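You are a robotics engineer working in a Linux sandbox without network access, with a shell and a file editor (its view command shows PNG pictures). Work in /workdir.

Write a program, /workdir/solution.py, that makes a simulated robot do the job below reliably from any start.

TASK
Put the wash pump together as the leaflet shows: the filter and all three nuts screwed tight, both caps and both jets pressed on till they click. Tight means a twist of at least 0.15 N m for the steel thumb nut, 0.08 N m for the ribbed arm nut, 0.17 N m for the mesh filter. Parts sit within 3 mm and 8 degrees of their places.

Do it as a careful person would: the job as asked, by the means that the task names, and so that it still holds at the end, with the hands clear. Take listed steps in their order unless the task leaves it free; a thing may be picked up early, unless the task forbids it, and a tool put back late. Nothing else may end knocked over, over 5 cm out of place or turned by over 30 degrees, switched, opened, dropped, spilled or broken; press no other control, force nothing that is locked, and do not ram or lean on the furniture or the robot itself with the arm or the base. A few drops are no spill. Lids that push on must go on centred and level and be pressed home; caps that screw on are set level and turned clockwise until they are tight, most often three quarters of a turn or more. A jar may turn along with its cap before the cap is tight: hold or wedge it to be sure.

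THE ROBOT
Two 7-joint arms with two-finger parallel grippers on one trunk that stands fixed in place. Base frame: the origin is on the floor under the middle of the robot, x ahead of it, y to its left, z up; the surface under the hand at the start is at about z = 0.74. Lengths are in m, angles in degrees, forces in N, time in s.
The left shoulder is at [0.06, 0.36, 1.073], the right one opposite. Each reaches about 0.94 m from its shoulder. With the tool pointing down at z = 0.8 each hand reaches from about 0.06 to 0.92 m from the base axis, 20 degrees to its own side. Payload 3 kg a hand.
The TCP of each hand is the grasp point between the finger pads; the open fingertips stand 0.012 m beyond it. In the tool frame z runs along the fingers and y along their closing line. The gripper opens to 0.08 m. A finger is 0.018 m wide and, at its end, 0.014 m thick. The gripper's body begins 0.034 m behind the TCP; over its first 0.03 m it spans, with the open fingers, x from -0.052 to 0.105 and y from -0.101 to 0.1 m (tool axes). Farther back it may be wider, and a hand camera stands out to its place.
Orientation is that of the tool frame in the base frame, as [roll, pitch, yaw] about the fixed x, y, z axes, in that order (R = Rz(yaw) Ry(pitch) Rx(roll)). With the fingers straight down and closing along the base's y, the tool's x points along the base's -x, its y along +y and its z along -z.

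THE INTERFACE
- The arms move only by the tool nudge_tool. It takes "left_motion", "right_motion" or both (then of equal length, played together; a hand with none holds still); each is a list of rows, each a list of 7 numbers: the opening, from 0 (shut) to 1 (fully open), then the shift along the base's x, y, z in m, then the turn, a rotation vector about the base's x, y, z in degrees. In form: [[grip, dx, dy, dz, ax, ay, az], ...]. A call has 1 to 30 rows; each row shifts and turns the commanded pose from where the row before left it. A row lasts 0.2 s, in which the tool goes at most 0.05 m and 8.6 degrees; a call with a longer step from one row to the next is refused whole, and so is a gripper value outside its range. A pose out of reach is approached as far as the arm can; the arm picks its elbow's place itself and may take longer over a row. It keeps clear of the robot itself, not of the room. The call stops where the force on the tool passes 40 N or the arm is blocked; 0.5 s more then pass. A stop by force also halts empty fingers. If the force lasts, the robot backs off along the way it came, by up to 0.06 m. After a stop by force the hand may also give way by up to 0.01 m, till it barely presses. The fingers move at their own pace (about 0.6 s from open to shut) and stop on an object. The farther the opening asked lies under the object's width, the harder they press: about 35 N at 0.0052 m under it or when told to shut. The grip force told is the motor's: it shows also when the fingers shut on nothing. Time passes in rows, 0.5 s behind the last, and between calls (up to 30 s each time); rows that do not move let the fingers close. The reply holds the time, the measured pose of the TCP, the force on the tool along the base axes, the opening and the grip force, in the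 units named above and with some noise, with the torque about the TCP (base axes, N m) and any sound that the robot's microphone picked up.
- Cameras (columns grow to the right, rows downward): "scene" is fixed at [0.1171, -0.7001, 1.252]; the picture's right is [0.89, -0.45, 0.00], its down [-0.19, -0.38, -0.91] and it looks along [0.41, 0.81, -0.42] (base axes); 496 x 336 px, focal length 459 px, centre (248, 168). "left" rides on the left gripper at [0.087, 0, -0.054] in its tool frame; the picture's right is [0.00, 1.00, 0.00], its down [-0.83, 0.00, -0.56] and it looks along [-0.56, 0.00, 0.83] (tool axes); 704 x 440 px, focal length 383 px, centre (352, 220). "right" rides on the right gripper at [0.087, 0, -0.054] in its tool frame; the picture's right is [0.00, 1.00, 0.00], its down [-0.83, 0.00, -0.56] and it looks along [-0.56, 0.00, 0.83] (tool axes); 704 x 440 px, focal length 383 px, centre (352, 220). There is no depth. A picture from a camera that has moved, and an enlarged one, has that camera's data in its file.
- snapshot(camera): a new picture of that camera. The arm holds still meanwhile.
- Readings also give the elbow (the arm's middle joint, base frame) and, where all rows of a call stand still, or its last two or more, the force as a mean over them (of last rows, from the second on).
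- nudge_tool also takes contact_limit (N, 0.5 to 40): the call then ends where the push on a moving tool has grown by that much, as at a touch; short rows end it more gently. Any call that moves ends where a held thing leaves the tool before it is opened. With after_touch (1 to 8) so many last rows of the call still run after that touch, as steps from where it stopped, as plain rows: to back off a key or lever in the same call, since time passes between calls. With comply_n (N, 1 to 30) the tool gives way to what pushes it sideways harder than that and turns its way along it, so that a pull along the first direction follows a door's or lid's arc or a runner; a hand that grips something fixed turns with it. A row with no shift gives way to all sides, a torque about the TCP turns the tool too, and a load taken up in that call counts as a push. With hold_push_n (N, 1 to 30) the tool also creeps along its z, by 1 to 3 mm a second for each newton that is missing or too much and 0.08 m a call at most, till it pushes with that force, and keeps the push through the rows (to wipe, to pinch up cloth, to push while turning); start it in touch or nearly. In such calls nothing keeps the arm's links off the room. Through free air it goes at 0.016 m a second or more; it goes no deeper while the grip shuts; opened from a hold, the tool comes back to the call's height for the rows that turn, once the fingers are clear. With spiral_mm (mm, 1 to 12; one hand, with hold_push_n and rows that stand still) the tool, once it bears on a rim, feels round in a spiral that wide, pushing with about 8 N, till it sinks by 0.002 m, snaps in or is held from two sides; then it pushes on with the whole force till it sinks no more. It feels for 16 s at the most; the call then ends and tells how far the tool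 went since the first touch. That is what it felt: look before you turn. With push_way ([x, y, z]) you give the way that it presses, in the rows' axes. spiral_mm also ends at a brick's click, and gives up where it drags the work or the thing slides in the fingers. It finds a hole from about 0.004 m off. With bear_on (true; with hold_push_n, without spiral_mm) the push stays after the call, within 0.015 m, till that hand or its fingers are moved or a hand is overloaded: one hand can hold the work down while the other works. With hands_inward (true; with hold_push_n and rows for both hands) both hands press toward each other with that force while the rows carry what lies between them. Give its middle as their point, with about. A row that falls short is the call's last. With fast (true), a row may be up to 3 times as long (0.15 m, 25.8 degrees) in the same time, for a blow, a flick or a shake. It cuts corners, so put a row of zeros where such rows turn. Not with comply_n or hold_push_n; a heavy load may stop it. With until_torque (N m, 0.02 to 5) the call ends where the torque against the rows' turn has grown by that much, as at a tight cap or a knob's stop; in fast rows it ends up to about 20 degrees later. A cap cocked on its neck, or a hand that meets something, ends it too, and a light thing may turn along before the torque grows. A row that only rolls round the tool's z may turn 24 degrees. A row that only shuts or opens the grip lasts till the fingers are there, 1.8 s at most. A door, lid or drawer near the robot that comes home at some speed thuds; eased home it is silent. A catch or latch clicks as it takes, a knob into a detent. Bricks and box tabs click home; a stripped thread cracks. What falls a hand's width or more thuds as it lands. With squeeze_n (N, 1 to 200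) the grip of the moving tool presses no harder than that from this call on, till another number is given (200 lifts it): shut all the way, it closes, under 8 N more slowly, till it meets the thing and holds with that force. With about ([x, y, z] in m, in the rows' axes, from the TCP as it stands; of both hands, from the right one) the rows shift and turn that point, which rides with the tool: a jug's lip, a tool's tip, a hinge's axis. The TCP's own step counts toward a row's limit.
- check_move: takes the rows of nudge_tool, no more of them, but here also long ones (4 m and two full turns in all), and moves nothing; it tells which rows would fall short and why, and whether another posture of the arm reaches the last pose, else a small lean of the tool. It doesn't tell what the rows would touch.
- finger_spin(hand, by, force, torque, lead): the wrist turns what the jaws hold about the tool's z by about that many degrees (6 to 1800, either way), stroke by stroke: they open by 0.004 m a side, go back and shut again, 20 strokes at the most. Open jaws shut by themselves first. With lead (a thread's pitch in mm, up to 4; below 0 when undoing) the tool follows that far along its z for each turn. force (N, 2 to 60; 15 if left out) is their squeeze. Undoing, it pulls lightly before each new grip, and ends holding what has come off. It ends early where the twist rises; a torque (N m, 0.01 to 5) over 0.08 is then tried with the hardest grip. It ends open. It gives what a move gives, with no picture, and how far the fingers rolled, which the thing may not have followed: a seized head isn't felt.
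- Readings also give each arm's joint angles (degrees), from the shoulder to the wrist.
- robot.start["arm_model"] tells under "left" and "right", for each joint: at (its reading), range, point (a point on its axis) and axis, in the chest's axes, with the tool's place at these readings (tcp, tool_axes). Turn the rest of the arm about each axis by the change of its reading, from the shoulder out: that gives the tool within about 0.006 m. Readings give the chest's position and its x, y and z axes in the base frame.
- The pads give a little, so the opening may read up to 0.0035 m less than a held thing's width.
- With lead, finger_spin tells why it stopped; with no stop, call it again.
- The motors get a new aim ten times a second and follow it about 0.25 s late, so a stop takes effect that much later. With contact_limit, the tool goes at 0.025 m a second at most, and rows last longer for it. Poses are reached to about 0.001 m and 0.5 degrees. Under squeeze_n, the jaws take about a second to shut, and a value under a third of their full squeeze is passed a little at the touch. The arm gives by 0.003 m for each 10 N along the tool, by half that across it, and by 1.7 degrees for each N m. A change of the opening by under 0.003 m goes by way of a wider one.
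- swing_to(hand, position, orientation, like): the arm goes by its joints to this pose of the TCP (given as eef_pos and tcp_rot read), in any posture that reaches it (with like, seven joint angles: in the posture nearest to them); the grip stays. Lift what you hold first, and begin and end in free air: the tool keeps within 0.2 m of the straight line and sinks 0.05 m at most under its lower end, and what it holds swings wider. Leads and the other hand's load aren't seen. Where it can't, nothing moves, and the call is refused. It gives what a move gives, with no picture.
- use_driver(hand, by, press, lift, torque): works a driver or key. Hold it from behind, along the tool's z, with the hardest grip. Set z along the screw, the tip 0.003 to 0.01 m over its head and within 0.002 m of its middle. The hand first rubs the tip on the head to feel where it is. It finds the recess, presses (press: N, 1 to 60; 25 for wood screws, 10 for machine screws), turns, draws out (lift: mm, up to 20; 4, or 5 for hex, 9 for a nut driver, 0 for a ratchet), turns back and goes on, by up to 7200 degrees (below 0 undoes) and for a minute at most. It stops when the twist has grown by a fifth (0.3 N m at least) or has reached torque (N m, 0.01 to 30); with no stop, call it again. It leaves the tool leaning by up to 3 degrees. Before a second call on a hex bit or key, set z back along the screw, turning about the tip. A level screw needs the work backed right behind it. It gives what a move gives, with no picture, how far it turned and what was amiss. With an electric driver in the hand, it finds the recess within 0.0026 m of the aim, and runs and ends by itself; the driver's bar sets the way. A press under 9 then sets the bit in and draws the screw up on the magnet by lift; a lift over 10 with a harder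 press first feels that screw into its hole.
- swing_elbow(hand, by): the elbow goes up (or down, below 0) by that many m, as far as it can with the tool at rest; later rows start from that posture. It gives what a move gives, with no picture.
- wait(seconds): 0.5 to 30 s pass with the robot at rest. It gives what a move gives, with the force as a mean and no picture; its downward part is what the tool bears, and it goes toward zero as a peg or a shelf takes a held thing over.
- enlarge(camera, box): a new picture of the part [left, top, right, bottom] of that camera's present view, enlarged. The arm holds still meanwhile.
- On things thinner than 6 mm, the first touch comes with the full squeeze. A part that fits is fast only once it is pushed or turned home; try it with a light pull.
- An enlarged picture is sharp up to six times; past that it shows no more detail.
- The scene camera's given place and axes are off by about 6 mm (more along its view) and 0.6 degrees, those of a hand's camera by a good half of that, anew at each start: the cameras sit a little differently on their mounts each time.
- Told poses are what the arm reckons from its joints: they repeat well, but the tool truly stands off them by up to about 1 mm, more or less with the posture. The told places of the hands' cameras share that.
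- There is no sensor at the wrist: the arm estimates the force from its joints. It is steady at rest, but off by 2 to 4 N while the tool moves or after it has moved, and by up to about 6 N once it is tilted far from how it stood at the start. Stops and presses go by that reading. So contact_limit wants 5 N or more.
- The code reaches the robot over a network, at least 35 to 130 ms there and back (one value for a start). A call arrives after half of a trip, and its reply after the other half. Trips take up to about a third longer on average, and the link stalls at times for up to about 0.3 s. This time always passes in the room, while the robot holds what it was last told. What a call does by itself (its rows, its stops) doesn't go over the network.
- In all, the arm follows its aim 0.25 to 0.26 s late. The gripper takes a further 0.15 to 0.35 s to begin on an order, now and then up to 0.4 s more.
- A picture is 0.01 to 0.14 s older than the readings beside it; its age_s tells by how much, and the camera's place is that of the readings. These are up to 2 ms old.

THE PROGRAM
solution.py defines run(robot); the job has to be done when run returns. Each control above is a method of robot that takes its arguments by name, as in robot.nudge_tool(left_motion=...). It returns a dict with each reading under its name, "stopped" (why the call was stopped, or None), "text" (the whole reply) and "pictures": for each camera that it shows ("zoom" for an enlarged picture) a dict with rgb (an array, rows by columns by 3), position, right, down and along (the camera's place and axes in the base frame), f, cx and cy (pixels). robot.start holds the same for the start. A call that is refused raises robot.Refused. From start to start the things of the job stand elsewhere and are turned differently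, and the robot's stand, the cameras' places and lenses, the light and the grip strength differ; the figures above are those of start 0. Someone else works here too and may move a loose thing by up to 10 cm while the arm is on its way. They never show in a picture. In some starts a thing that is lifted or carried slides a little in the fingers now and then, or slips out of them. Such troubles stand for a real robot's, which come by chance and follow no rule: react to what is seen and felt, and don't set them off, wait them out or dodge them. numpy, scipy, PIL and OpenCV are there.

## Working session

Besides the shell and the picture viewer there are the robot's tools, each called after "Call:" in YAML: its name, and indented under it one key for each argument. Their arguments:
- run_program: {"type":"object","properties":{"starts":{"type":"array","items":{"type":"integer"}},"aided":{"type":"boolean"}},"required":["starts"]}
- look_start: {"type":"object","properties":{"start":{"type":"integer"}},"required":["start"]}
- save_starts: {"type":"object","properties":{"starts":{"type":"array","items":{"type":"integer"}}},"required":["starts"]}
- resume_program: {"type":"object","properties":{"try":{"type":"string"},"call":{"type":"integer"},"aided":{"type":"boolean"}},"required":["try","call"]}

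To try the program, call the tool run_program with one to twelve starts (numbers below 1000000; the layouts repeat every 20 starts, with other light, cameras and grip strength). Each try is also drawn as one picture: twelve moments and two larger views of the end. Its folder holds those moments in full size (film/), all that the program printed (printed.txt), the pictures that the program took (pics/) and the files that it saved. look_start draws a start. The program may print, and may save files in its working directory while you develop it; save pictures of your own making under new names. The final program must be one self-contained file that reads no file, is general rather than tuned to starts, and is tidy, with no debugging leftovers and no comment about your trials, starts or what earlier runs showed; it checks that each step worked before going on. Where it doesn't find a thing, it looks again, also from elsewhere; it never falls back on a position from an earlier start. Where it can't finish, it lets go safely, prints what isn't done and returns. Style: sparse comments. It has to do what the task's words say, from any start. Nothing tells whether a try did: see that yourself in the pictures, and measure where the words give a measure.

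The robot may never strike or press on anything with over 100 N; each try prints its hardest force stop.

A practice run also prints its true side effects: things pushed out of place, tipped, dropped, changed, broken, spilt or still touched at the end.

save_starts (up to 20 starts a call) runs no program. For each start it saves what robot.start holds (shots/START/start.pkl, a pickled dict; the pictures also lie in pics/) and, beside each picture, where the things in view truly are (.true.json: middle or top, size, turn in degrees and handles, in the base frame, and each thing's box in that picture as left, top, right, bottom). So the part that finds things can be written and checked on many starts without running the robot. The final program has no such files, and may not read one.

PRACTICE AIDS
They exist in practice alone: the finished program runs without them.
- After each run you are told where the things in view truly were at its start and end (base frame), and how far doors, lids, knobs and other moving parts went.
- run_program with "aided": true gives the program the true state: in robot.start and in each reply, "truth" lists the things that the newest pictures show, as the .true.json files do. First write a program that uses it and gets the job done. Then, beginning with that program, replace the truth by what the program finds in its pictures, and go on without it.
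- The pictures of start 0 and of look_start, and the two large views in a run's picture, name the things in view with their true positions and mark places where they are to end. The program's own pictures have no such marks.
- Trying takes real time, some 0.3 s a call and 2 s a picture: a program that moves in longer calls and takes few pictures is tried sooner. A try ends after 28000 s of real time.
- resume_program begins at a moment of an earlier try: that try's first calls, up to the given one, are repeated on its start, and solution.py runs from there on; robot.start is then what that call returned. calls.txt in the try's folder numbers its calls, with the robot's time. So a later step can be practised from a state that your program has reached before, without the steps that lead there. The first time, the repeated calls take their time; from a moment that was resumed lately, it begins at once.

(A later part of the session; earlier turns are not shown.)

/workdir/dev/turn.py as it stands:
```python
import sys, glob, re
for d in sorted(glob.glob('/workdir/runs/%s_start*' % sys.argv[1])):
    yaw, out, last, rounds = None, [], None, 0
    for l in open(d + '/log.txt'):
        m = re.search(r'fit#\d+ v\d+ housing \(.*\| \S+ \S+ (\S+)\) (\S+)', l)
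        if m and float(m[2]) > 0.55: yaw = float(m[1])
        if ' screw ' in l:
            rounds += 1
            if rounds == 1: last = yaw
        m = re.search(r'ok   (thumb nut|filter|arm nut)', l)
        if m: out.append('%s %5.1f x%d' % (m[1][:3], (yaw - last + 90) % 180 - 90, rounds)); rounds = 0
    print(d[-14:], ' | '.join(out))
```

Call:
run_program:
  starts: [1048,1049,1050,1051,1052,1053,1054,1055,1056,1057,1058,1059]

```text
start 1048: the program ran to its end; ended at 970 s after 589 calls; force stops 0; side effects: none; picture: runs/049_start1048/film.png
truly, at the start (base frame, m): pump housing middle [0.633, 0.022, 0.764], turned 98.0 degrees; shaft seal middle [0.491, -0.043, 0.744], turned -89.0 degrees; pump impeller middle [0.536, 0.251, 0.75], turned 33.0 degrees; pump cover middle [0.676, 0.294, 0.778], turned 106.0 degrees; thrust ring middle [0.437, 0.106, 0.745], turned 27.0 degrees; spare spray arm middle [0.431, -0.239, 0.749], turned -96.0 degrees; drain valve middle [0.768, 0.035, 0.757], turned 78.0 degrees; coarse strainer middle [0.576, -0.163, 0.759], turned 25.0 degrees; impeller cap middle [0.438, 0.198, 0.745], turned -89.0 degrees; steel thumb nut middle [0.444, -0.063, 0.749], turned -159.0 degrees; steel thumb nut middle [0.504, -0.099, 0.749], turned -37.0 degrees; ribbed arm nut middle [0.384, -0.042, 0.748], turned -6.0 degrees; spray jet middle [0.818, -0.206, 0.746], turned -5.0 degrees; spray jet middle [0.516, -0.261, 0.746], turned 123.0 degrees; valve cap middle [0.693, 0.209, 0.752], turned 174.0 degrees; mesh filter middle [0.698, -0.15, 0.763], turned -84.0 degrees
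truly, at the end (base frame, m): pump housing middle [0.634, 0.024, 0.764], turned 87.0 degrees; pump cover middle [0.642, -0.011, 0.808], turned 87.0 degrees; thrust ring middle [0.642, -0.011, 0.815], turned 18.0 degrees; spare spray arm middle [0.642, -0.011, 0.828], turned -93.0 degrees; coarse strainer middle [0.671, 0.077, 0.795], turned 38.0 degrees; steel thumb nut middle [0.594, -0.009, 0.783], turned -62.0 degrees; steel thumb nut middle [0.69, -0.015, 0.783], turned -111.0 degrees; ribbed arm nut middle [0.642, -0.011, 0.844], turned -108.0 degrees; spray jet middle [0.638, -0.093, 0.837], turned 24.0 degrees; spray jet middle [0.646, 0.071, 0.837], turned -81.0 degrees; valve cap middle [0.606, 0.088, 0.782], turned 98.0 degrees; mesh filter middle [0.671, 0.077, 0.773], turned 160.0 degrees; red cartridge middle [0.52, 0.36, 0.763], turned -90.0 degrees; acrylic knob middle [0.605, 0.39, 0.751], turned -90.0 degrees; blue button middle [0.455, 0.36, 0.747], turned -90.0 degrees; chrome bell middle [0.69, 0.405, 0.757], turned -90.0 degrees
The pump is put together.

start 1049: the program ran to its end; ended at 979 s after 583 calls; force stops 0; side effects: none; picture: runs/049_start1049/film.png
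truly, at the start (base frame, m): pump housing middle [0.537, 0.059, 0.764], turned -94.0 degrees; shaft seal middle [0.394, 0.333, 0.744], turned -83.0 degrees; pump impeller middle [0.299, 0.005, 0.75], turned 54.0 degrees; pump cover middle [0.62, 0.311, 0.778], turned -107.0 degrees; thrust ring middle [0.477, 0.264, 0.745], turned -137.0 degrees; spare spray arm middle [0.336, 0.164, 0.749], turned -61.0 degrees; drain valve middle [0.518, 0.215, 0.757], turned -50.0 degrees; coarse strainer middle [0.66, -0.106, 0.759], turned -98.0 degrees; impeller cap middle [0.45, 0.197, 0.745], turned -162.0 degrees; steel thumb nut middle [0.408, -0.149, 0.749], turned 131.0 degrees; steel thumb nut middle [0.384, -0.202, 0.749], turned -94.0 degrees; ribbed arm nut middle [0.351, -0.113, 0.748], turned -104.0 degrees; spray jet middle [0.304, -0.073, 0.746], turned 20.0 degrees; spray jet middle [0.75, -0.134, 0.746], turned 19.0 degrees; valve cap middle [0.678, 0.045, 0.752], turned -51.0 degrees; mesh filter middle [0.521, -0.139, 0.763], turned -106.0 degrees
truly, at the end (base frame, m): pump housing middle [0.533, 0.057, 0.764], turned -100.0 degrees; pump cover middle [0.529, 0.094, 0.808], turned -100.0 degrees; thrust ring middle [0.53, 0.094, 0.815], turned -179.0 degrees; spare spray arm middle [0.529, 0.094, 0.828], turned -100.0 degrees; coarse strainer middle [0.491, 0.009, 0.795], turned -77.0 degrees; steel thumb nut middle [0.576, 0.086, 0.783], turned 42.0 degrees; steel thumb nut middle [0.481, 0.102, 0.783], turned -176.0 degrees; ribbed arm nut middle [0.529, 0.094, 0.844], turned -179.0 degrees; spray jet middle [0.543, 0.175, 0.837], turned 28.0 degrees; spray jet middle [0.515, 0.013, 0.837], turned 70.0 degrees; valve cap middle [0.554, -0.009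, 0.782], turned -159.0 degrees; mesh filter middle [0.49, 0.009, 0.773], turned 134.0 degrees; soap pump middle [0.62, -0.445, 0.808], turned -90.0 degrees; wooden pump holder middle [0.62, -0.445, 0.763], turned -90.0 degrees; amber soap bottle middle [0.705, -0.49, 0.791], turned -90.0 degrees; chrome bell middle [0.59, 0.455, 0.757], turned -90.0 degrees
strainer: the strainer is not where it was
The pump is put together.

start 1050: the program ran to its end; ended at 889 s after 548 calls; force stops 0; side effects: none; picture: runs/049_start1050/film.png
truly, at the start (base frame, m): pump housing middle [0.56, -0.029, 0.764], turned -78.0 degrees; shaft seal middle [0.377, 0.21, 0.744], turned -31.0 degrees; pump impeller middle [0.344, 0.113, 0.75], turned 6.0 degrees; pump cover middle [0.633, 0.193, 0.778], turned 5.0 degrees; thrust ring middle [0.475, 0.318, 0.745], turned -138.0 degrees; spare spray arm middle [0.353, -0.044, 0.749], turned -86.0 degrees; drain valve middle [0.535, 0.192, 0.757], turned 55.0 degrees; coarse strainer middle [0.546, -0.197, 0.759], turned -25.0 degrees; impeller cap middle [0.411, 0.102, 0.745], turned -177.0 degrees; steel thumb nut middle [0.42, -0.204, 0.749], turned 156.0 degrees; steel thumb nut middle [0.45, -0.262, 0.749], turned 155.0 degrees; ribbed arm nut middle [0.277, -0.03, 0.748], turned -123.0 degrees; spray jet middle [0.273, 0.075, 0.746], turned -6.0 degrees; spray jet middle [0.401, -0.143, 0.746], turned -76.0 degrees; valve cap middle [0.659, -0.203, 0.752], turned 132.0 degrees; mesh filter middle [0.277, -0.106, 0.763], turned 153.0 degrees
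truly, at the end (base frame, m): pump housing middle [0.569, -0.032, 0.764], turned -95.0 degrees; pump cover middle [0.562, 0.004, 0.808], turned -95.0 degrees; thrust ring middle [0.562, 0.004, 0.815], turned 49.0 degrees; spare spray arm middle [0.562, 0.004, 0.828], turned -94.0 degrees; coarse strainer middle [0.53, -0.084, 0.795], turned -17.0 degrees; steel thumb nut middle [0.609, -0.001, 0.783], turned 85.0 degrees; steel thumb nut middle [0.514, 0.008, 0.783], turned 42.0 degrees; ribbed arm nut middle [0.562, 0.004, 0.844], turned 133.0 degrees; spray jet middle [0.567, 0.086, 0.837], turned -1.0 degrees; spray jet middle [0.557, -0.078, 0.837], turned -69.0 degrees; valve cap middle [0.595, -0.097, 0.782], turned 119.0 degrees; mesh filter middle [0.53, -0.084, 0.773], turned 18.0 degrees; soap pump middle [0.62, -0.495, 0.808], turned -90.0 degrees; chrome bell middle [0.59, 0.405, 0.757], turned -90.0 degrees; acrylic knob middle [0.505, 0.39, 0.751], turned -90.0 degrees; red cartridge middle [0.42, 0.36, 0.763], turned -90.0 degrees
The pump is put together.

start 1051: the program ran to its end; ended at 952 s after 572 calls; force stops 0; side effects: none; picture: runs/049_start1051/film.png
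truly, at the start (base frame, m): pump housing middle [0.633, -0.11, 0.764], turned -88.0 degrees; shaft seal middle [0.412, 0.039, 0.744], turned -121.0 degrees; pump impeller middle [0.394, -0.193, 0.75], turned -76.0 degrees; pump cover middle [0.703, 0.112, 0.778], turned -73.0 degrees; thrust ring middle [0.694, 0.233, 0.745], turned -142.0 degrees; spare spray arm middle [0.428, -0.066, 0.749], turned 151.0 degrees; drain valve middle [0.614, 0.018, 0.757], turned -5.0 degrees; coarse strainer middle [0.524, -0.357, 0.759], turned 175.0 degrees; impeller cap middle [0.481, 0.195, 0.745], turned -43.0 degrees; steel thumb nut middle [0.482, 0.057, 0.749], turned -163.0 degrees; steel thumb nut middle [0.397, -0.287, 0.749], turned -63.0 degrees; ribbed arm nut middle [0.51, -0.234, 0.748], turned -66.0 degrees; spray jet middle [0.451, -0.247, 0.746], turned 14.0 degrees; spray jet middle [0.725, -0.296, 0.746], turned -114.0 degrees; valve cap middle [0.847, -0.288, 0.752], turned -173.0 degrees; mesh filter middle [0.63, -0.266, 0.763], turned -70.0 degrees
truly, at the end (base frame, m): pump housing middle [0.632, -0.112, 0.764], turned -97.0 degrees; pump cover middle [0.627, -0.076, 0.808], turned -97.0 degrees; thrust ring middle [0.627, -0.076, 0.815], turned -165.0 degrees; spare spray arm middle [0.627, -0.076, 0.828], turned 85.0 degrees; coarse strainer middle [0.592, -0.163, 0.795], turned -66.0 degrees; steel thumb nut middle [0.578, -0.07, 0.783], turned 90.0 degrees; steel thumb nut middle [0.674, -0.082, 0.783], turned -130.0 degrees; ribbed arm nut middle [0.627, -0.076, 0.844], turned -137.0 degrees; spray jet middle [0.633, 0.006, 0.837], turned -35.0 degrees; spray jet middle [0.62, -0.158, 0.837], turned -79.0 degrees; valve cap middle [0.656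, -0.177, 0.782], turned 157.0 degrees; mesh filter middle [0.592, -0.163, 0.773], turned 180.0 degrees; acrylic knob middle [0.605, 0.29, 0.751], turned -90.0 degrees; red cartridge middle [0.52, 0.26, 0.763], turned -90.0 degrees; chrome bell middle [0.69, 0.305, 0.757], turned -90.0 degrees; knurled bonnet nut middle [0.525, 0.325, 0.747], turned -90.0 degrees
The pump is put together.

start 1052: the program ran to its end; ended at 914 s after 550 calls; force stops 0; side effects: none; picture: runs/049_start1052/film.png
truly, at the start (base frame, m): pump housing middle [0.534, -0.056, 0.764], turned -94.0 degrees; shaft seal middle [0.341, 0.138, 0.744], turned 165.0 degrees; pump impeller middle [0.326, -0.025, 0.75], turned 112.0 degrees; pump cover middle [0.555, 0.149, 0.778], turned 42.0 degrees; thrust ring middle [0.353, 0.047, 0.745], turned -176.0 degrees; spare spray arm middle [0.341, 0.243, 0.749], turned -171.0 degrees; drain valve middle [0.666, 0.022, 0.757], turned -19.0 degrees; coarse strainer middle [0.552, -0.244, 0.759], turned 37.0 degrees; impeller cap middle [0.281, 0.109, 0.745], turned 133.0 degrees; steel thumb nut middle [0.399, -0.032, 0.749], turned 46.0 degrees; steel thumb nut middle [0.373, -0.154, 0.749], turned 102.0 degrees; ribbed arm nut middle [0.282, -0.113, 0.748], turned 173.0 degrees; spray jet middle [0.359, -0.09, 0.746], turned 126.0 degrees; spray jet middle [0.641, -0.292, 0.746], turned 125.0 degrees; valve cap middle [0.663, -0.166, 0.752], turned 55.0 degrees; mesh filter middle [0.346, -0.246, 0.763], turned 139.0 degrees
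truly, at the end (base frame, m): pump housing middle [0.533, -0.056, 0.764], turned -100.0 degrees; pump cover middle [0.53, -0.02, 0.808], turned 80.0 degrees; spare spray arm middle [0.53, -0.02, 0.828], turned 81.0 degrees; coarse strainer middle [0.491, -0.105, 0.795], turned 51.0 degrees; steel thumb nut middle [0.482, -0.012, 0.783], turned 138.0 degrees; steel thumb nut middle [0.577, -0.028, 0.783], turned 1.0 degrees; ribbed arm nut middle [0.53, -0.02, 0.844], turned 77.0 degrees; spray jet middle [0.517, -0.101, 0.837], turned 98.0 degrees; spray jet middle [0.543, 0.061, 0.837], turned 5.0 degrees; valve cap middle [0.554, -0.123, 0.782], turned 73.0 degrees; mesh filter middle [0.49, -0.105, 0.773], turned 26.0 degrees; soap pump middle [0.62, -0.545, 0.808], turned -90.0 degrees; wash pump leaflet middle [0.818, -0.042, 0.873], turned -95.0 degrees; wooden pump holder middle [0.62, -0.545, 0.763], turned -90.0 degrees; chrome bell middle [0.59, 0.355, 0.757], turned -90.0 degrees; pump collar middle [0.545, -0.6, 0.748], turned -90.0 degrees
The pump is put together.

start 1053: the program ran to its end; ended at 903 s after 557 calls; force stops 0; side effects: none; picture: runs/049_start1053/film.png
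truly, at the start (base frame, m): pump housing middle [0.525, 0.05, 0.764], turned -90.0 degrees; shaft seal middle [0.323, 0.218, 0.744], turned -124.0 degrees; pump impeller middle [0.392, 0.271, 0.75], turned -81.0 degrees; pump cover middle [0.507, 0.29, 0.778], turned -132.0 degrees; thrust ring middle [0.296, 0.266, 0.745], turned -89.0 degrees; spare spray arm middle [0.328, 0.095, 0.749], turned -167.0 degrees; drain valve middle [0.563, 0.191, 0.757], turned -115.0 degrees; coarse strainer middle [0.569, -0.123, 0.759], turned -153.0 degrees; impeller cap middle [0.627, 0.11, 0.745], turned 69.0 degrees; steel thumb nut middle [0.373, -0.104, 0.749], turned 49.0 degrees; steel thumb nut middle [0.65, -0.073, 0.749], turned 43.0 degrees; ribbed arm nut middle [0.332, -0.158, 0.748], turned 109.0 degrees; spray jet middle [0.326, -0.076, 0.746], turned -69.0 degrees; spray jet middle [0.327, -0.029, 0.746], turned 118.0 degrees; valve cap middle [0.647, 0.063, 0.752], turned -127.0 degrees; mesh filter middle [0.485, -0.17, 0.763], turned -176.0 degrees
truly, at the end (base frame, m): pump housing middle [0.527, 0.048, 0.764], turned -98.0 degrees; pump cover middle [0.522, 0.084, 0.808], turned -98.0 degrees; thrust ring middle [0.521, 0.084, 0.815], turned -125.0 degrees; spare spray arm middle [0.522, 0.084, 0.828], turned -98.0 degrees; coarse strainer middle [0.486, -0.002, 0.795], turned -140.0 degrees; steel thumb nut middle [0.569, 0.077, 0.783], turned 144.0 degrees; steel thumb nut middle [0.474, 0.09, 0.783], turned -111.0 degrees; ribbed arm nut middle [0.522, 0.084, 0.844], turned 34.0 degrees; spray jet middle [0.51, 0.003, 0.837], turned -78.0 degrees; spray jet middle [0.534, 0.165, 0.837], turned 119.0 degrees; valve cap middle [0.55, -0.018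, 0.782], turned 141.0 degrees; mesh filter middle [0.485, -0.002, 0.773], turned 77.0 degrees; soap pump middle [0.62, -0.445, 0.808], turned -90.0 degrees; chrome bell middle [0.59, 0.455, 0.757], turned -90.0 degrees; acrylic knob middle [0.505, 0.44, 0.751], turned -90.0 degrees; red cartridge middle [0.42, 0.41, 0.763], turned -90.0 degrees
seal: the seal is not where it was
The pump is put together.

start 1054: the program ran to its end; ended at 960 s after 571 calls; force stops 0; side effects: none; picture: runs/049_start1054/film.png
truly, at the start (base frame, m): pump housing middle [0.553, -0.033, 0.764], turned 153.0 degrees; shaft seal middle [0.364, 0.04, 0.744], turned 124.0 degrees; pump impeller middle [0.42, 0.252, 0.75], turned -97.0 degrees; pump cover middle [0.605, 0.211, 0.778], turned -49.0 degrees; thrust ring middle [0.491, 0.163, 0.745], turned 82.0 degrees; spare spray arm middle [0.288, 0.171, 0.749], turned -91.0 degrees; drain valve middle [0.734, -0.224, 0.757], turned -51.0 degrees; coarse strainer middle [0.594, -0.258, 0.759], turned 86.0 degrees; impeller cap middle [0.339, 0.101, 0.745], turned 81.0 degrees; steel thumb nut middle [0.629, -0.195, 0.749], turned -82.0 degrees; steel thumb nut middle [0.566, -0.187, 0.749], turned -32.0 degrees; ribbed arm nut middle [0.369, 0.177, 0.748], turned -15.0 degrees; spray jet middle [0.46, -0.199, 0.746], turned 71.0 degrees; spray jet middle [0.29, -0.061, 0.746], turned 161.0 degrees; valve cap middle [0.393, -0.16, 0.752], turned 65.0 degrees; mesh filter middle [0.307, -0.222, 0.763], turned 84.0 degrees
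truly, at the end (base frame, m): pump housing middle [0.551, -0.032, 0.764], turned 146.0 degrees; pump cover middle [0.586, -0.044, 0.808], turned -34.0 degrees; thrust ring middle [0.586, -0.043, 0.815], turned 73.0 degrees; spare spray arm middle [0.585, -0.044, 0.828], turned -36.0 degrees; coarse strainer middle [0.524, 0.026, 0.795], turned -142.0 degrees; steel thumb nut middle [0.612, -0.004, 0.783], turned -86.0 degrees; steel thumb nut middle [0.559, -0.083, 0.783], turned -117.0 degrees; ribbed arm nut middle [0.586, -0.044, 0.844], turned -103.0 degrees; spray jet middle [0.652, -0.091, 0.837], turned 147.0 degrees; spray jet middle [0.519, 0.004, 0.837], turned -128.0 degrees; valve cap middle [0.482, -0.025, 0.782], turned 96.0 degrees; mesh filter middle [0.524, 0.026, 0.773], turned 27.0 degrees; soap pump middle [0.62, -0.495, 0.808], turned -90.0 degrees; wooden pump holder middle [0.62, -0.495, 0.763], turned -90.0 degrees; wash pump leaflet middle [0.803, 0.046, 0.873], turned -87.0 degrees; pump collar middle [0.545, -0.55, 0.748], turned -90.0 degrees
thumb nut: the thumb nut is not where it was
The pump is put together.

start 1055: the program ran to its end; ended at 931 s after 578 calls; force stops 0; side effects: none; picture: runs/049_start1055/film.png
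truly, at the start (base frame, m): pump housing middle [0.551, -0.075, 0.764], turned -77.0 degrees; shaft seal middle [0.647, 0.228, 0.744], turned -23.0 degrees; pump impeller middle [0.349, 0.045, 0.75], turned 21.0 degrees; pump cover middle [0.433, 0.206, 0.778], turned -171.0 degrees; thrust ring middle [0.323, 0.121, 0.745], turned -3.0 degrees; spare spray arm middle [0.425, -0.05, 0.749], turned -90.0 degrees; drain valve middle [0.523, 0.138, 0.757], turned -36.0 degrees; coarse strainer middle [0.717, -0.281, 0.759], turned 26.0 degrees; impeller cap middle [0.51, 0.076, 0.745], turned 163.0 degrees; steel thumb nut middle [0.363, -0.249, 0.749], turned -133.0 degrees; steel thumb nut middle [0.36, -0.046, 0.749], turned 116.0 degrees; ribbed arm nut middle [0.48, -0.24, 0.748], turned -80.0 degrees; spray jet middle [0.524, -0.318, 0.746], turned -106.0 degrees; spray jet middle [0.352, -0.147, 0.746], turned 127.0 degrees; valve cap middle [0.691, -0.101, 0.752], turned -69.0 degrees; mesh filter middle [0.596, -0.273, 0.763], turned 176.0 degrees
truly, at the end (base frame, m): pump housing middle [0.551, -0.073, 0.764], turned -81.0 degrees; pump cover middle [0.535, -0.04, 0.808], turned 99.0 degrees; thrust ring middle [0.536, -0.04, 0.815], turned -19.0 degrees; spare spray arm middle [0.535, -0.04, 0.828], turned -80.0 degrees; coarse strainer middle [0.526, -0.133, 0.795], turned 43.0 degrees; steel thumb nut middle [0.583, -0.033, 0.783], turned 173.0 degrees; steel thumb nut middle [0.488, -0.048, 0.783], turned 51.0 degrees; ribbed arm nut middle [0.535, -0.04, 0.844], turned -141.0 degrees; spray jet middle [0.549, -0.121, 0.837], turned 82.0 degrees; spray jet middle [0.521, 0.041, 0.837], turned 149.0 degrees; valve cap middle [0.592, -0.129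, 0.782], turned -41.0 degrees; mesh filter middle [0.526, -0.133, 0.773], turned 80.0 degrees; soap pump middle [0.67, -0.545, 0.808], turned -90.0 degrees; red cartridge middle [0.47, 0.31, 0.763], turned -90.0 degrees; acrylic knob middle [0.555, 0.34, 0.751], turned -90.0 degrees; blue button middle [0.405, 0.31, 0.747], turned -90.0 degrees
The pump is put together.

start 1056: the program ran to its end; ended at 943 s after 568 calls; force stops 0; side effects: none; picture: runs/049_start1056/film.png
truly, at the start (base frame, m): pump housing middle [0.532, 0.0, 0.764], turned -91.0 degrees; shaft seal middle [0.316, 0.29, 0.744], turned 35.0 degrees; pump impeller middle [0.496, 0.276, 0.75], turned -155.0 degrees; pump cover middle [0.533, 0.167, 0.778], turned 81.0 degrees; thrust ring middle [0.394, 0.244, 0.745], turned 178.0 degrees; spare spray arm middle [0.492, -0.221, 0.749], turned 82.0 degrees; drain valve middle [0.603, -0.135, 0.757], turned -77.0 degrees; coarse strainer middle [0.612, -0.213, 0.759], turned -11.0 degrees; impeller cap middle [0.356, -0.153, 0.745], turned -140.0 degrees; steel thumb nut middle [0.375, 0.096, 0.749], turned 5.0 degrees; steel thumb nut middle [0.425, -0.105, 0.749], turned 161.0 degrees; ribbed arm nut middle [0.28, 0.049, 0.748], turned 173.0 degrees; spray jet middle [0.351, 0.013, 0.746], turned -66.0 degrees; spray jet middle [0.408, -0.053, 0.746], turned -15.0 degrees; valve cap middle [0.399, 0.014, 0.752], turned 19.0 degrees; mesh filter middle [0.294, -0.192, 0.763], turned 25.0 degrees
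truly, at the end (base frame, m): pump housing middle [0.532, -0.002, 0.764], turned -97.0 degrees; pump cover middle [0.526, 0.034, 0.808], turned 83.0 degrees; thrust ring middle [0.526, 0.034, 0.815], turned 146.0 degrees; spare spray arm middle [0.526, 0.034, 0.828], turned 85.0 degrees; coarse strainer middle [0.492, -0.052, 0.795], turned 6.0 degrees; steel thumb nut middle [0.574, 0.028, 0.783], turned 87.0 degrees; steel thumb nut middle [0.478, 0.04, 0.783], turned -94.0 degrees; ribbed arm nut middle [0.526, 0.034, 0.844], turned 113.0 degrees; spray jet middle [0.533, 0.116, 0.837], turned -63.0 degrees; spray jet middle [0.52, -0.048, 0.837], turned 33.0 degrees; valve cap middle [0.556, -0.067, 0.782], turned 12.0 degrees; mesh filter middle [0.491, -0.052, 0.773], turned -97.0 degrees; red cartridge middle [0.42, 0.36, 0.763], turned -90.0 degrees; soap pump middle [0.62, -0.495, 0.808], turned -90.0 degrees; acrylic knob middle [0.505, 0.39, 0.751], turned -90.0 degrees; chrome bell middle [0.59, 0.405, 0.757], turned -90.0 degrees
The pump is put together.

start 1057: the program ran to its end; ended at 884 s after 558 calls; force stops 0; side effects: none; picture: runs/049_start1057/film.png
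truly, at the start (base frame, m): pump housing middle [0.487, 0.029, 0.764], turned -88.0 degrees; shaft seal middle [0.507, 0.296, 0.744], turned -175.0 degrees; pump impeller middle [0.355, 0.19, 0.75], turned 165.0 degrees; pump cover middle [0.601, 0.245, 0.778], turned -64.0 degrees; thrust ring middle [0.602, 0.113, 0.745], turned 151.0 degrees; spare spray arm middle [0.371, 0.011, 0.749], turned -91.0 degrees; drain valve middle [0.686, 0.14, 0.757], turned 179.0 degrees; coarse strainer middle [0.623, -0.105, 0.759], turned 96.0 degrees; impeller cap middle [0.285, 0.103, 0.745], turned 103.0 degrees; steel thumb nut middle [0.263, -0.209, 0.749], turned -32.0 degrees; steel thumb nut middle [0.584, -0.204, 0.749], turned 106.0 degrees; ribbed arm nut middle [0.747, -0.126, 0.748], turned 28.0 degrees; spray jet middle [0.322, -0.142, 0.746], turned -54.0 degrees; spray jet middle [0.48, -0.223, 0.746], turned -57.0 degrees; valve cap middle [0.613, -0.001, 0.752], turned 57.0 degrees; mesh filter middle [0.502, -0.136, 0.763], turned 113.0 degrees
truly, at the end (base frame, m): pump housing middle [0.485, 0.025, 0.764], turned -94.0 degrees; pump cover middle [0.478, 0.061, 0.808], turned -94.0 degrees; spare spray arm middle [0.478, 0.061, 0.828], turned -92.0 degrees; coarse strainer middle [0.448, -0.028, 0.795], turned 110.0 degrees; steel thumb nut middle [0.429, 0.064, 0.783], turned -127.0 degrees; steel thumb nut middle [0.525, 0.057, 0.783], turned 166.0 degrees; ribbed arm nut middle [0.478, 0.061, 0.844], turned -5.0 degrees; spray jet middle [0.481, 0.143, 0.837], turned -39.0 degrees; spray jet middle [0.475, -0.021, 0.837], turned -61.0 degrees; valve cap middle [0.512, -0.039, 0.782], turned 25.0 degrees; mesh filter middle [0.447, -0.028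, 0.773], turned 1.0 degrees; chrome bell middle [0.59, 0.455, 0.757], turned -90.0 degrees; wash pump leaflet middle [0.819, 0.141, 0.873], turned -86.0 degrees; soap pump middle [0.62, -0.445, 0.808], turned -90.0 degrees; wooden pump holder middle [0.62, -0.445, 0.763], turned -90.0 degrees; pump collar middle [0.545, -0.5, 0.748], turned -90.0 degrees
The pump is put together.

start 1058: the program ran to its end; ended at 886 s after 552 calls; force stops 0; side effects: none; picture: runs/049_start1058/film.png
truly, at the start (base frame, m): pump housing middle [0.577, -0.016, 0.764], turned -87.0 degrees; shaft seal middle [0.369, -0.093, 0.744], turned 61.0 degrees; pump impeller middle [0.386, 0.154, 0.75], turned -66.0 degrees; pump cover middle [0.617, 0.24, 0.778], turned 123.0 degrees; thrust ring middle [0.382, 0.041, 0.745], turned -36.0 degrees; spare spray arm middle [0.447, -0.005, 0.749], turned -84.0 degrees; drain valve middle [0.71, -0.163, 0.757], turned 169.0 degrees; coarse strainer middle [0.656, -0.164, 0.759], turned -103.0 degrees; impeller cap middle [0.61, 0.119, 0.745], turned -41.0 degrees; steel thumb nut middle [0.306, -0.021, 0.749], turned 96.0 degrees; steel thumb nut middle [0.44, -0.241, 0.749], turned -14.0 degrees; ribbed arm nut middle [0.491, -0.186, 0.748], turned -137.0 degrees; spray jet middle [0.36, -0.047, 0.746], turned 130.0 degrees; spray jet middle [0.344, -0.24, 0.746], turned -27.0 degrees; valve cap middle [0.677, -0.257, 0.752], turned 43.0 degrees; mesh filter middle [0.702, -0.082, 0.763], turned 94.0 degrees
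truly, at the end (base frame, m): pump housing middle [0.577, -0.017, 0.764], turned -93.0 degrees; pump cover middle [0.569, 0.018, 0.808], turned 87.0 degrees; thrust ring middle [0.569, 0.018, 0.815], turned -52.0 degrees; spare spray arm middle [0.569, 0.018, 0.828], turned -93.0 degrees; coarse strainer middle [0.542, -0.071, 0.795], turned -92.0 degrees; steel thumb nut middle [0.617, 0.016, 0.783], turned -158.0 degrees; steel thumb nut middle [0.521, 0.02, 0.783], turned -89.0 degrees; ribbed arm nut middle [0.569, 0.018, 0.844], turned 153.0 degrees; spray jet middle [0.565, -0.064, 0.837], turned -13.0 degrees; valve cap middle [0.606, -0.081, 0.782], turned 161.0 degrees; mesh filter middle [0.541, -0.071, 0.773], turned 21.0 degrees; red cartridge middle [0.47, 0.36, 0.763], turned -90.0 degrees; acrylic knob middle [0.555, 0.39, 0.751], turned -90.0 degrees; chrome bell middle [0.64, 0.405, 0.757], turned -90.0 degrees; knurled bonnet nut middle [0.475, 0.425, 0.747], turned -90.0 degrees; soap pump middle [0.67, -0.495, 0.808], turned -90.0 degrees
The pump is put together.

start 1059: the program ran to its end; ended at 914 s after 572 calls; force stops 0; side effects: none; picture: runs/049_start1059/film.png
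truly, at the start (base frame, m): pump housing middle [0.499, -0.006, 0.764], turned -83.0 degrees; shaft seal middle [0.332, 0.277, 0.744], turned -36.0 degrees; pump impeller middle [0.29, 0.032, 0.75], turned 91.0 degrees; pump cover middle [0.361, 0.187, 0.778], turned -63.0 degrees; thrust ring middle [0.492, 0.179, 0.745], turned -180.0 degrees; spare spray arm middle [0.375, 0.0, 0.749], turned -90.0 degrees; drain valve middle [0.631, 0.146, 0.757], turned -96.0 degrees; coarse strainer middle [0.666, -0.204, 0.759], turned -84.0 degrees; impeller cap middle [0.308, -0.028, 0.745], turned -85.0 degrees; steel thumb nut middle [0.663, -0.131, 0.749], turned 1.0 degrees; steel thumb nut middle [0.419, -0.236, 0.749], turned -5.0 degrees; ribbed arm nut middle [0.338, -0.155, 0.748], turned 31.0 degrees; spray jet middle [0.357, -0.213, 0.746], turned -43.0 degrees; spray jet middle [0.388, -0.166, 0.746], turned 144.0 degrees; valve cap middle [0.644, -0.01, 0.752], turned -130.0 degrees; mesh filter middle [0.298, -0.083, 0.763], turned 8.0 degrees
truly, at the end (base frame, m): pump housing middle [0.509, 0.02, 0.764], turned -107.0 degrees; pump cover middle [0.51, 0.056, 0.808], turned -107.0 degrees; thrust ring middle [0.51, 0.057, 0.815], turned 143.0 degrees; spare spray arm middle [0.51, 0.057, 0.828], turned -106.0 degrees; coarse strainer middle [0.461, -0.022, 0.795], turned -61.0 degrees; steel thumb nut middle [0.464, 0.071, 0.783], turned 98.0 degrees; steel thumb nut middle [0.556, 0.042, 0.783], turned 90.0 degrees; ribbed arm nut middle [0.51, 0.056, 0.844], turned -75.0 degrees; spray jet middle [0.487, -0.022, 0.837], turned -36.0 degrees; spray jet middle [0.532, 0.136, 0.837], turned 141.0 degrees; valve cap middle [0.521, -0.048, 0.783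], turned 82.0 degrees; mesh filter middle [0.46, -0.022, 0.773], turned -143.0 degrees; wash pump leaflet middle [0.819, 0.113, 0.873], turned -81.0 degrees; soap pump middle [0.62, -0.495, 0.808], turned -90.0 degrees; chrome bell middle [0.59, 0.405, 0.757], turned -90.0 degrees; acrylic knob middle [0.505, 0.39, 0.751], turned -90.0 degrees
  tight False -
The pump is put together.
```

```bash
cd /workdir; python3 dev/turn.py 049; grep -n "ok  \|clicked\|  over" runs/049_start1058/log.txt | tail -12; echo; grep "ok  \|clicked\|  over\|tight\|pop\|snap" runs/049_start1059/log.txt | cut -c1-200
```

```text
/049_start1048 thu  -0.3 x1 | thu  -0.4 x1 | fil  -2.0 x1 | arm  -8.1 x2
/049_start1049 thu  -0.5 x1 | thu  -1.1 x1 | fil  -1.9 x1 | arm  -2.2 x1
/049_start1050 thu  -0.6 x1 | thu  -1.3 x1 | fil -10.9 x2 | arm   0.0 x1
/049_start1051 thu  -0.2 x1 | thu   0.0 x1 | fil  -3.2 x1 | arm  -3.8 x1
/049_start1052 thu  -1.3 x1 | thu   0.2 x1 | fil  -2.3 x1 | arm  -2.6 x1
/049_start1053 thu  -0.3 x1 | thu  -1.0 x1 | fil  -4.2 x1 | arm  -2.5 x1
/049_start1054 thu  -0.8 x1 | thu  -0.4 x1 | fil  -2.8 x1 | arm  -3.1 x1
/049_start1055 thu  -0.3 x1 | thu  -0.3 x1 | fil  -1.8 x1 | arm  -1.5 x1
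/049_start1056 thu  -0.4 x1 | thu  -0.7 x1 | fil  -1.9 x1 | arm  -2.7 x1
/049_start1057 thu  -0.4 x1 | thu  -0.9 x1 | fil  -2.7 x1 | arm  -2.6 x1
/049_start1058 thu   0.1 x1 | thu  -1.3 x1 | fil  -2.1 x1 | arm  -1.9 x1
/049_start1059 thu   0.0 x1 | thu  -0.1 x1 | fil -21.1 x2 | arm  -2.8 x1
681: 413 t674 ok   thrust ring l over -0.1 call 413 t674 real 1222
741: 452 t716   over 0.00
742: 452 t716 ok   spray arm l over 0.0 call 452 t716 real 1293
785: 476 t744   over 9.12
817: 498 t823   over -0.42
818: 498 t823 ok   arm nut r over -0.4 call 498 t823 real 1521
853: 520 t851   clicked True
861: 525 t855   over -0.02
862: 525 t855 ok   jet l over -0.0 call 525 t855 real 1604
895: 545 t876   clicked True
903: 550 t880   over -0.39
904: 550 t880 ok   jet l over -0.4 call 550 t880 real 1680

  65 t102   over 0.25
  65 t102 ok   seal l over 0.3 call 65 t102 real 191
  95 t136   over 0.60
  95 t136 ok   impeller l over 0.6 call 95 t136 real 251
 114 t153     l nudge 3  (485.20 27.90 794.90 | 0.00 -0.00 -82.9) gap 14.0/24 [-2.6, 1.8, 11.0] [0.25, 0.0, 0.11]  ['heard: snap']
 115 t154   clicked True
 120 t157   over 0.43
 120 t157 ok   impeller cap l over 0.4 call 120 t157 real 286
 142 t177   over -0.22
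 142 t177 ok   cover l over -0.2 call 142 t177 real 322
 165 t202   over 5.68
 205 t338   tight True -
 209 t340   over -0.28
 209 t340 ok   thumb nut l over -0.3 call 209 t340 real 587
 234 t370   over 5.67
 274 t505   tight True -
 278 t507   over -0.00
 278 t507 ok   thumb nut r over -0.0 call 278 t507 real 885
 307 t541   over 0.15
 307 t541 ok   valve l over 0.1 call 307 t541 real 939
 332 t570     r nudge 3  (537.70 -63.60 792.80 | 0.47 -0.19 57.0) gap 30.0/33 [-0.7, 0.5, 10.8] [-0.06, 0.16, -0.01]  ['heard: snap']
 333 t571   clicked True
 338 t575   over -0.27
 338 t575 ok   valve cap r over -0.3 call 338 t575 real 1010
 360 t598   over 2.59
 368 t616   tight True -
 372 t618   over 1.22
 379 t633     r nudge 1  (468.00 -63.50 795.60 | 0.21 -0.19 91.5) gap 57.6/0 [-1.3, 0.7, 0.1] [-0.18, 0.13, -0.01]  ['heard: pop']
 383 t641   tight False -
 387 t643   over 0.37
 387 t643 ok   filter r over 0.4 call 387 t643 real 1143
 408 t664   over 0.19
 408 t664 ok   strainer r over 0.2 call 408 t664 real 1178
 431 t691   over -0.25
 431 t691 ok   thrust ring l over -0.3 call 431 t691 real 1224
 470 t737   over 0.62
 470 t737 ok   spray arm l over 0.6 call 470 t737 real 1295
 494 t766   over 9.21
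 512 t843   tight True -
 516 t845   over 0.06
 516 t845 ok   arm nut r over 0.1 call 516 t845 real 1515
 537 t873     l nudge 3  (532.00 135.20 840.80 | 0.10 -0.03 -105.8) gap 14.8/33 [0.9, -1.2, 4.3] [0.15, 0.06, 0.09]  ['heard: snap']
 538 t874   clicked True
 543 t877   over -0.41
 543 t877 ok   jet l over -0.4 call 543 t877 real 1599
 564 t903     r nudge 3  (486.40 -23.80 841.20 | 0.09 0.29 73.1) gap 14.8/33 [0.7, 0.5, 2.6] [0.09, 0.1, -0.05]  ['heard: snap']
 565 t904   clicked True
 570 t908   over -0.00
 570 t908 ok   jet r over -0.0 call 570 t908 real 1680
```

View /workdir/runs/049_start1058/film.png

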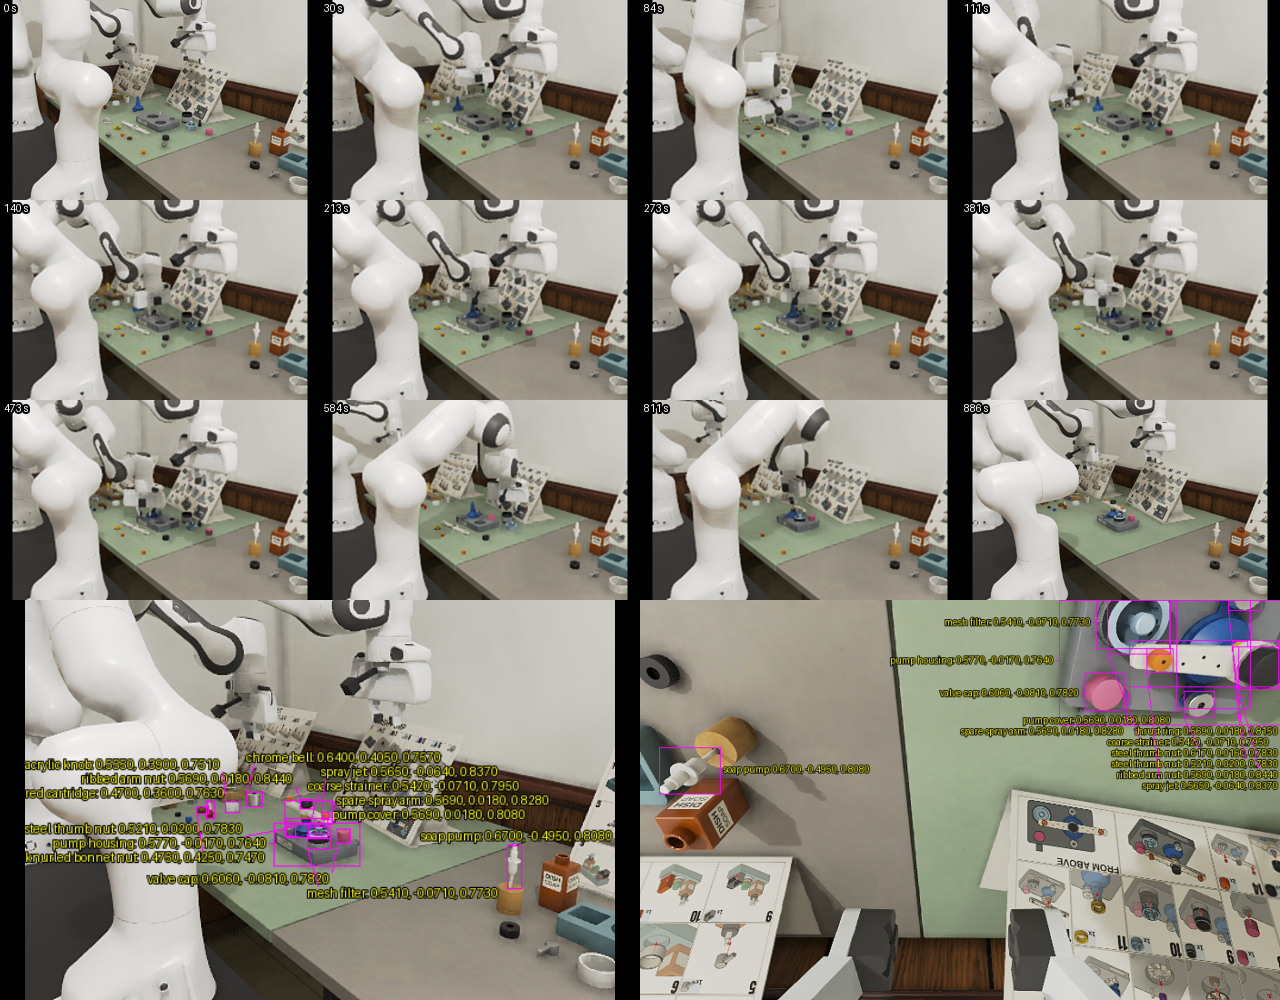

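```bash
cd /workdir && awk '$1>=338 && $1<=392' runs/049_start1059/log.txt | cut -c1-250; grep -l "pop" runs/0[34]*/log.txt
```

```text
 338 t575     fit#213 v98 valve cap (537.58 -63.61 769.67 | 0.15 0.06 -29.2) 0.81  -
 338 t575     fit#214 v98 valve cap (537.64 -63.55 769.51 | -0.29 0.34 -29.2) 0.76  -
 338 t575     fit#215 v98 valve cap (537.42 -63.90 772.80 | 0.55 -0.39 -29.2) 0.49  -
 338 t575   over -0.27
 338 t575 ok   valve cap r over -0.3 call 338 t575 real 1010
 338 t575 pick filter filter
 339 t578     r nudge 7  (298.00 -82.80 874.10 | -0.48 -0.23 94.0) gap 64.0/0 [0.6, 1.4, -0.7] [-0.16, -0.03, -0.09]  
 340 t578     fit#216 v99 filter (297.75 -83.29 740.33 | -0.01 0.02 -0.0) 0.85  -
 341 t579     r nudge 3  (298.00 -83.40 818.10 | 0.18 0.31 94.5) gap 64.0/0 [-0.2, 1.8, 0.2] [-0.31, -0.05, -0.12]  
 342 t579     fit#217 v100 filter (297.77 -82.98 740.28 | 0.00 0.01 -0.0) 0.67  -
 343 t581     r nudge 1 {'contact_limit': 10} (297.90 -82.90 784.80 | 0.18 0.31 94.5) gap 64.0/0 [-1.7, 1.4, -0.1] [-0.15, -0.08, -0.04]  
 344 t581     fit#218 v101 filter (297.62 -82.69 740.19 | 0.03 -0.00 -0.0) 0.69  -
 345 t583     r nudge 1 {'squeeze_n': 18} (298.00 -83.10 784.80 | 0.18 0.31 94.5) gap 51.6/16 [-1.4, 1.1, -0.3] [-0.1, -0.02, 0.0]  
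 346 t583     fit#219 v102 filter (0.28 -0.18 -44.50 | -0.30 -0.02 -94.5) 0.67 (297.91 -82.67 740.30 | 0.22 0.02 -0.0) -
 346 t583   grasp (0.28 -0.18 -44.61 | -0.30 0.20 -94.5) seen (0.28 -0.18 -44.50 | -0.30 -0.02 -94.5)
 346 t583 insert filter
 347 t584     r nudge 3  (297.30 -83.20 859.20 | 0.17 0.41 94.5) gap 51.6/16 [-0.8, 1.4, -0.4] [-0.04, 0.04, -0.06]  
 348 t586     r nudge 8  (472.30 -64.30 915.20 | -0.11 0.20 145.8) gap 51.6/16 [-1.4, 1.4, -0.4] [-0.1, -0.14, -0.12]  
 349 t586     fit#220 v103 housing (488.99 -7.05 739.80 | 0.16 0.04 -83.5) 0.74  -
 350 t588     r nudge 3  (470.60 -64.80 829.70 | -0.11 0.20 145.7) gap 51.6/16 [-0.5, 0.5, -2.1] [-0.05, -0.06, -0.11]  
 351 t588     fit#221 v104 housing (488.95 -6.92 740.06 | 0.18 -0.06 -83.5) 0.78  -
 351 t588 check_grasp
 352 t588     fit#222 v105 filter (0.28 -0.18 -44.42 | -0.30 0.01 -94.5) 0.69 (470.32 -64.57 785.28 | 0.13 0.02 51.2) -
 352 t588     fit#223 v105 filter (0.28 -0.11 -46.07 | -0.29 -0.60 -94.5) 0.37 (470.28 -64.64 783.63 | 0.47 0.52 51.2) -
 352 t588     fit#224 v105 filter (0.27 -0.12 -47.26 | -0.31 -0.76 -94.5) 0.26 (470.28 -64.64 782.44 | 0.57 0.65 51.2) -
 352 t588     fit#225 v105 filter (0.27 -0.26 -43.56 | -0.34 -0.65 -94.5) 0.63 (470.37 -64.52 786.14 | 0.54 0.54 51.2) -
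 352 t588   grasp (0.28 -0.18 -44.61 | -0.30 0.20 -94.5) seen (0.28 -0.18 -44.50 | -0.30 -0.02 -94.5)
 353 t589     r nudge 2  (471.20 -64.40 817.40 | -0.05 0.28 145.7) gap 51.6/17 [0.7, 2.0, -1.4] [-0.17, 0.08, -0.11]  
 354 t592     r nudge 11 {'contact_limit': 6} (471.50 -64.50 797.80 | -0.05 0.28 145.7) gap 51.6/17 [0.3, 1.2, -0.6] [-0.13, 0.16, -0.11] stopped in row 11 (right hand): the force on the tool changed by as much as was asked; the 
 354 t592   depth 13.1
 355 t595     r nudge 9  (471.10 -64.50 796.90 | 0.32 0.28 85.7) gap 51.6/16 [-0.3, 0.8, 0.4] [-0.14, -0.12, 0.02]  
 356 t596     r nudge 1  (471.10 -64.50 796.90 | 0.32 0.28 85.7) gap 58.4/0 [-0.8, 0.6, 0.1] [-0.14, -0.12, 0.03]  
 356 t596 inspect filter
 357 t597     r nudge 3  (470.90 -64.70 845.70 | 0.32 0.28 85.7) gap 58.4/0 [1.8, 0.1, 0.1] [0.01, 0.22, -0.08]  
 358 t598     r nudge 2  (471.80 -64.30 846.60 | -0.19 0.11 85.7) gap 58.4/0 [0.6, -0.7, -0.4] [0.07, 0.08, -0.02]  
 359 t598     fit#226 v106 housing (488.71 -6.97 739.72 | 0.09 0.27 -83.4) 0.81  -
 360 t598     fit#227 v107 filter (470.96 -64.62 750.54 | -0.98 0.42 -8.7) 0.50  -
 360 t598     fit#228 v107 filter (471.17 -64.68 752.31 | -0.17 0.16 -8.7) 0.72  -
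 360 t598     fit#229 v107 filter (471.17 -64.69 752.32 | -0.18 0.17 -8.7) 0.71  -
 360 t598   over 2.59
 360 t598 screw filter  
 361 t601     r nudge 9  (470.90 -64.10 833.90 | -0.00 0.00 150.9) gap 58.4/0 [0.2, -0.1, 0.1] [-0.04, 0.0, -0.04]  
 362 t603     r nudge 1 {'contact_limit': 15} (470.40 -64.00 796.70 | -0.00 0.00 150.8) gap 58.4/0 [-0.5, 1.8, 1.6] [-0.06, -0.02, -0.07]  
 363 t607     r nudge 12 {'squeeze_n': 18} (470.80 -64.10 797.10 | 0.17 -0.10 150.7) gap 58.4/0 [0.9, 0.6, -0.5] [-0.08, 0.14, -0.04]  
 364 t611     r nudge 12 {'squeeze_n': 18} (470.90 -63.60 797.40 | 0.09 -0.05 150.7) gap 58.0/0 [-0.6, 0.2, -1.3] [0.08, -0.04, -0.05]  
 365 t612     r nudge 2  (470.80 -63.60 797.40 | 0.09 -0.05 150.5) gap 58.0/0 [-0.7, -0.3, -1.1] [0.12, -0.03, -0.04]  
 366 t614     r nudge 1 {'squeeze_n': 18} (470.80 -64.60 797.30 | -0.00 0.00 150.5) gap 51.2/16 [-0.9, 0.3, 0.1] [0.05, 0.05, 0.01]  
 367 t614     r nudge 5 {'until_torque': 0.18000000000000002} (470.70 -64.60 797.20 | 0.00 -0.00 149.8) gap 51.6/17 [-1.0, 2.9, 0.1] [-0.1, 0.05, -0.17] stopped in row 2 (right hand): the torque grew by the amount asked; the commanded pose is  
 368 t616     r nudge 1  (470.70 -64.60 797.20 | 0.00 -0.00 149.8) gap 58.4/0 [0.1, 2.9, -0.9] [-0.15, 0.05, 0.0]  
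 368 t616   tight True -
 368 t616 inspect filter
 369 t617     r nudge 3  (470.50 -64.60 845.60 | 0.00 -0.00 149.8) gap 58.4/0 [0.4, 1.5, -0.4] [-0.1, 0.05, -0.15]  
 370 t618     r nudge 2  (471.40 -64.10 845.50 | -0.09 0.05 149.8) gap 58.4/0 [0.4, 1.2, -0.1] [-0.12, 0.04, -0.13]  
 371 t618     fit#230 v108 housing (492.17 -8.30 740.10 | 0.01 0.33 -86.5) 0.51  -
 372 t618     fit#231 v109 filter (471.64 -64.60 751.20 | 0.38 0.60 -11.8) 0.43  -
 372 t618     fit#232 v109 filter (470.51 -64.57 751.32 | -0.38 -0.76 -11.8) 0.63  -
 372 t618     fit#233 v109 filter (471.24 -64.51 753.89 | 0.22 -0.17 -11.8) 0.50  -
 372 t618   over 1.22
 372 t618 screw filter  
 373 t619     r nudge 2  (471.70 -65.00 834.60 | -0.08 0.06 146.0) gap 58.4/0 [-1.1, 0.4, 0.7] [-0.03, -0.03, -0.13]  
 374 t621     r nudge 1 {'contact_limit': 15} (472.00 -64.80 796.60 | -0.08 0.06 146.1) gap 58.4/0 [-1.0, 0.7, -0.9] [-0.06, -0.09, -0.04]  
 375 t626     r nudge 14 {'squeeze_n': 18} (474.00 -66.30 797.20 | -0.08 -0.30 146.0) gap 58.4/0 [5.2, -3.8, 0.7] [-0.02, 0.15, -0.21]  
 376 t627     r nudge 2  (472.20 -65.60 796.80 | 0.28 0.05 145.1) gap 58.4/0 [6.7, -4.4, 2.3] [0.05, 0.03, -0.27]  
 377 t630     r nudge 1 {'squeeze_n': 18} (469.20 -63.20 795.70 | 0.28 0.05 145.6) gap 0.0/26 [0.1, 0.4, 1.2] [-0.12, 0.1, 0.14]  
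 378 t632     r nudge 5 {'until_torque': 0.18000000000000002} (469.50 -63.90 795.20 | 0.20 -0.20 91.4) gap 0.0/26 [-0.1, 2.0, 1.2] [-0.18, -0.01, -0.06]  
 379 t633     r nudge 1  (468.00 -63.50 795.60 | 0.21 -0.19 91.5) gap 57.6/0 [-1.3, 0.7, 0.1] [-0.18, 0.13, -0.01]  ['heard: pop']
 380 t635     r nudge 8  (474.60 -66.20 796.70 | -0.30 0.09 145.3) gap 57.6/0 [5.5, -2.4, 1.0] [-0.06, 0.08, -0.23]  
 381 t638     r nudge 1 {'squeeze_n': 18} (472.00 -64.80 796.30 | -0.11 0.20 145.5) gap 0.0/26 [0.7, 0.0, -0.6] [0.05, 0.1, -0.04]  
 382 t640     r nudge 5 {'until_torque': 0.18000000000000002} (472.50 -65.10 795.80 | 0.10 0.20 91.3) gap 0.0/26 [0.0, 0.5, -0.7] [-0.14, 0.05, 0.06]  
 383 t641     r nudge 1  (470.60 -64.80 796.90 | 0.10 0.10 91.4) gap 56.8/0 [-5.6, -0.1, 2.2] [-0.11, -0.16, 0.01]  
 383 t641   tight False -
 383 t641 inspect filter
 384 t642     r nudge 3  (471.80 -64.80 845.60 | 0.10 0.20 91.4) gap 57.6/0 [0.0, 1.0, -0.5] [-0.17, 0.05, 0.0]  
 385 t643     r nudge 2  (472.00 -64.90 846.10 | 0.10 0.20 91.4) gap 57.6/0 [0.6, 0.7, -0.5] [-0.08, 0.09, 0.04]  
 386 t643     fit#234 v110 housing (494.34 -6.19 740.44 | -0.14 0.09 -84.2) 0.14  -
 386 t643     fit#235 v110 housing (500.08 23.38 739.57 | 0.33 -0.36 -104.5) 0.72  -
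 386 t643     fit#236 v110 housing (500.07 23.39 739.57 | 0.33 -0.35 -104.5) 0.72  -
 387 t643     fit#237 v111 filter (462.68 -24.08 749.94 | 0.20 -0.10 -29.8) 0.72  -
 387 t643     fit#238 v111 filter (463.07 -23.80 751.04 | 0.45 -0.39 -29.8) 0.47  -
 387 t643     fit#239 v111 filter (463.00 -23.85 752.08 | -0.16 -0.33 -29.8) 0.33  -
 387 t643   over 0.37
 387 t643 ok   filter r over 0.4 call 387 t643 real 1143
 387 t643 pick strainer strainer
 388 t647     r nudge 6  (665.10 -205.80 868.20 | -0.19 -0.12 59.4) gap 27.6/0 [0.0, 0.5, 0.3] [-0.13, 0.04, -0.01]  
 389 t647     fit#240 v112 strainer (665.38 -204.55 739.68 | 0.00 -0.00 -0.0) 0.83  -
 390 t648     r nudge 3  (664.70 -203.70 810.20 | -0.19 -0.12 59.5) gap 27.6/0 [-0.7, 0.2, 1.1] [-0.08, 0.03, -0.04]  
 391 t648     fit#241 v113 strainer (665.20 -204.25 740.03 | 0.01 -0.01 -0.0) 0.80  -
 392 t650     r nudge 1 {'contact_limit': 10} (664.70 -203.70 778.80 | -0.19 -0.12 59.5) gap 27.6/0 [1.9, 0.7, 0.8] [-0.22, 0.34, 0.02]  
runs/049_start1059/log.txt
```

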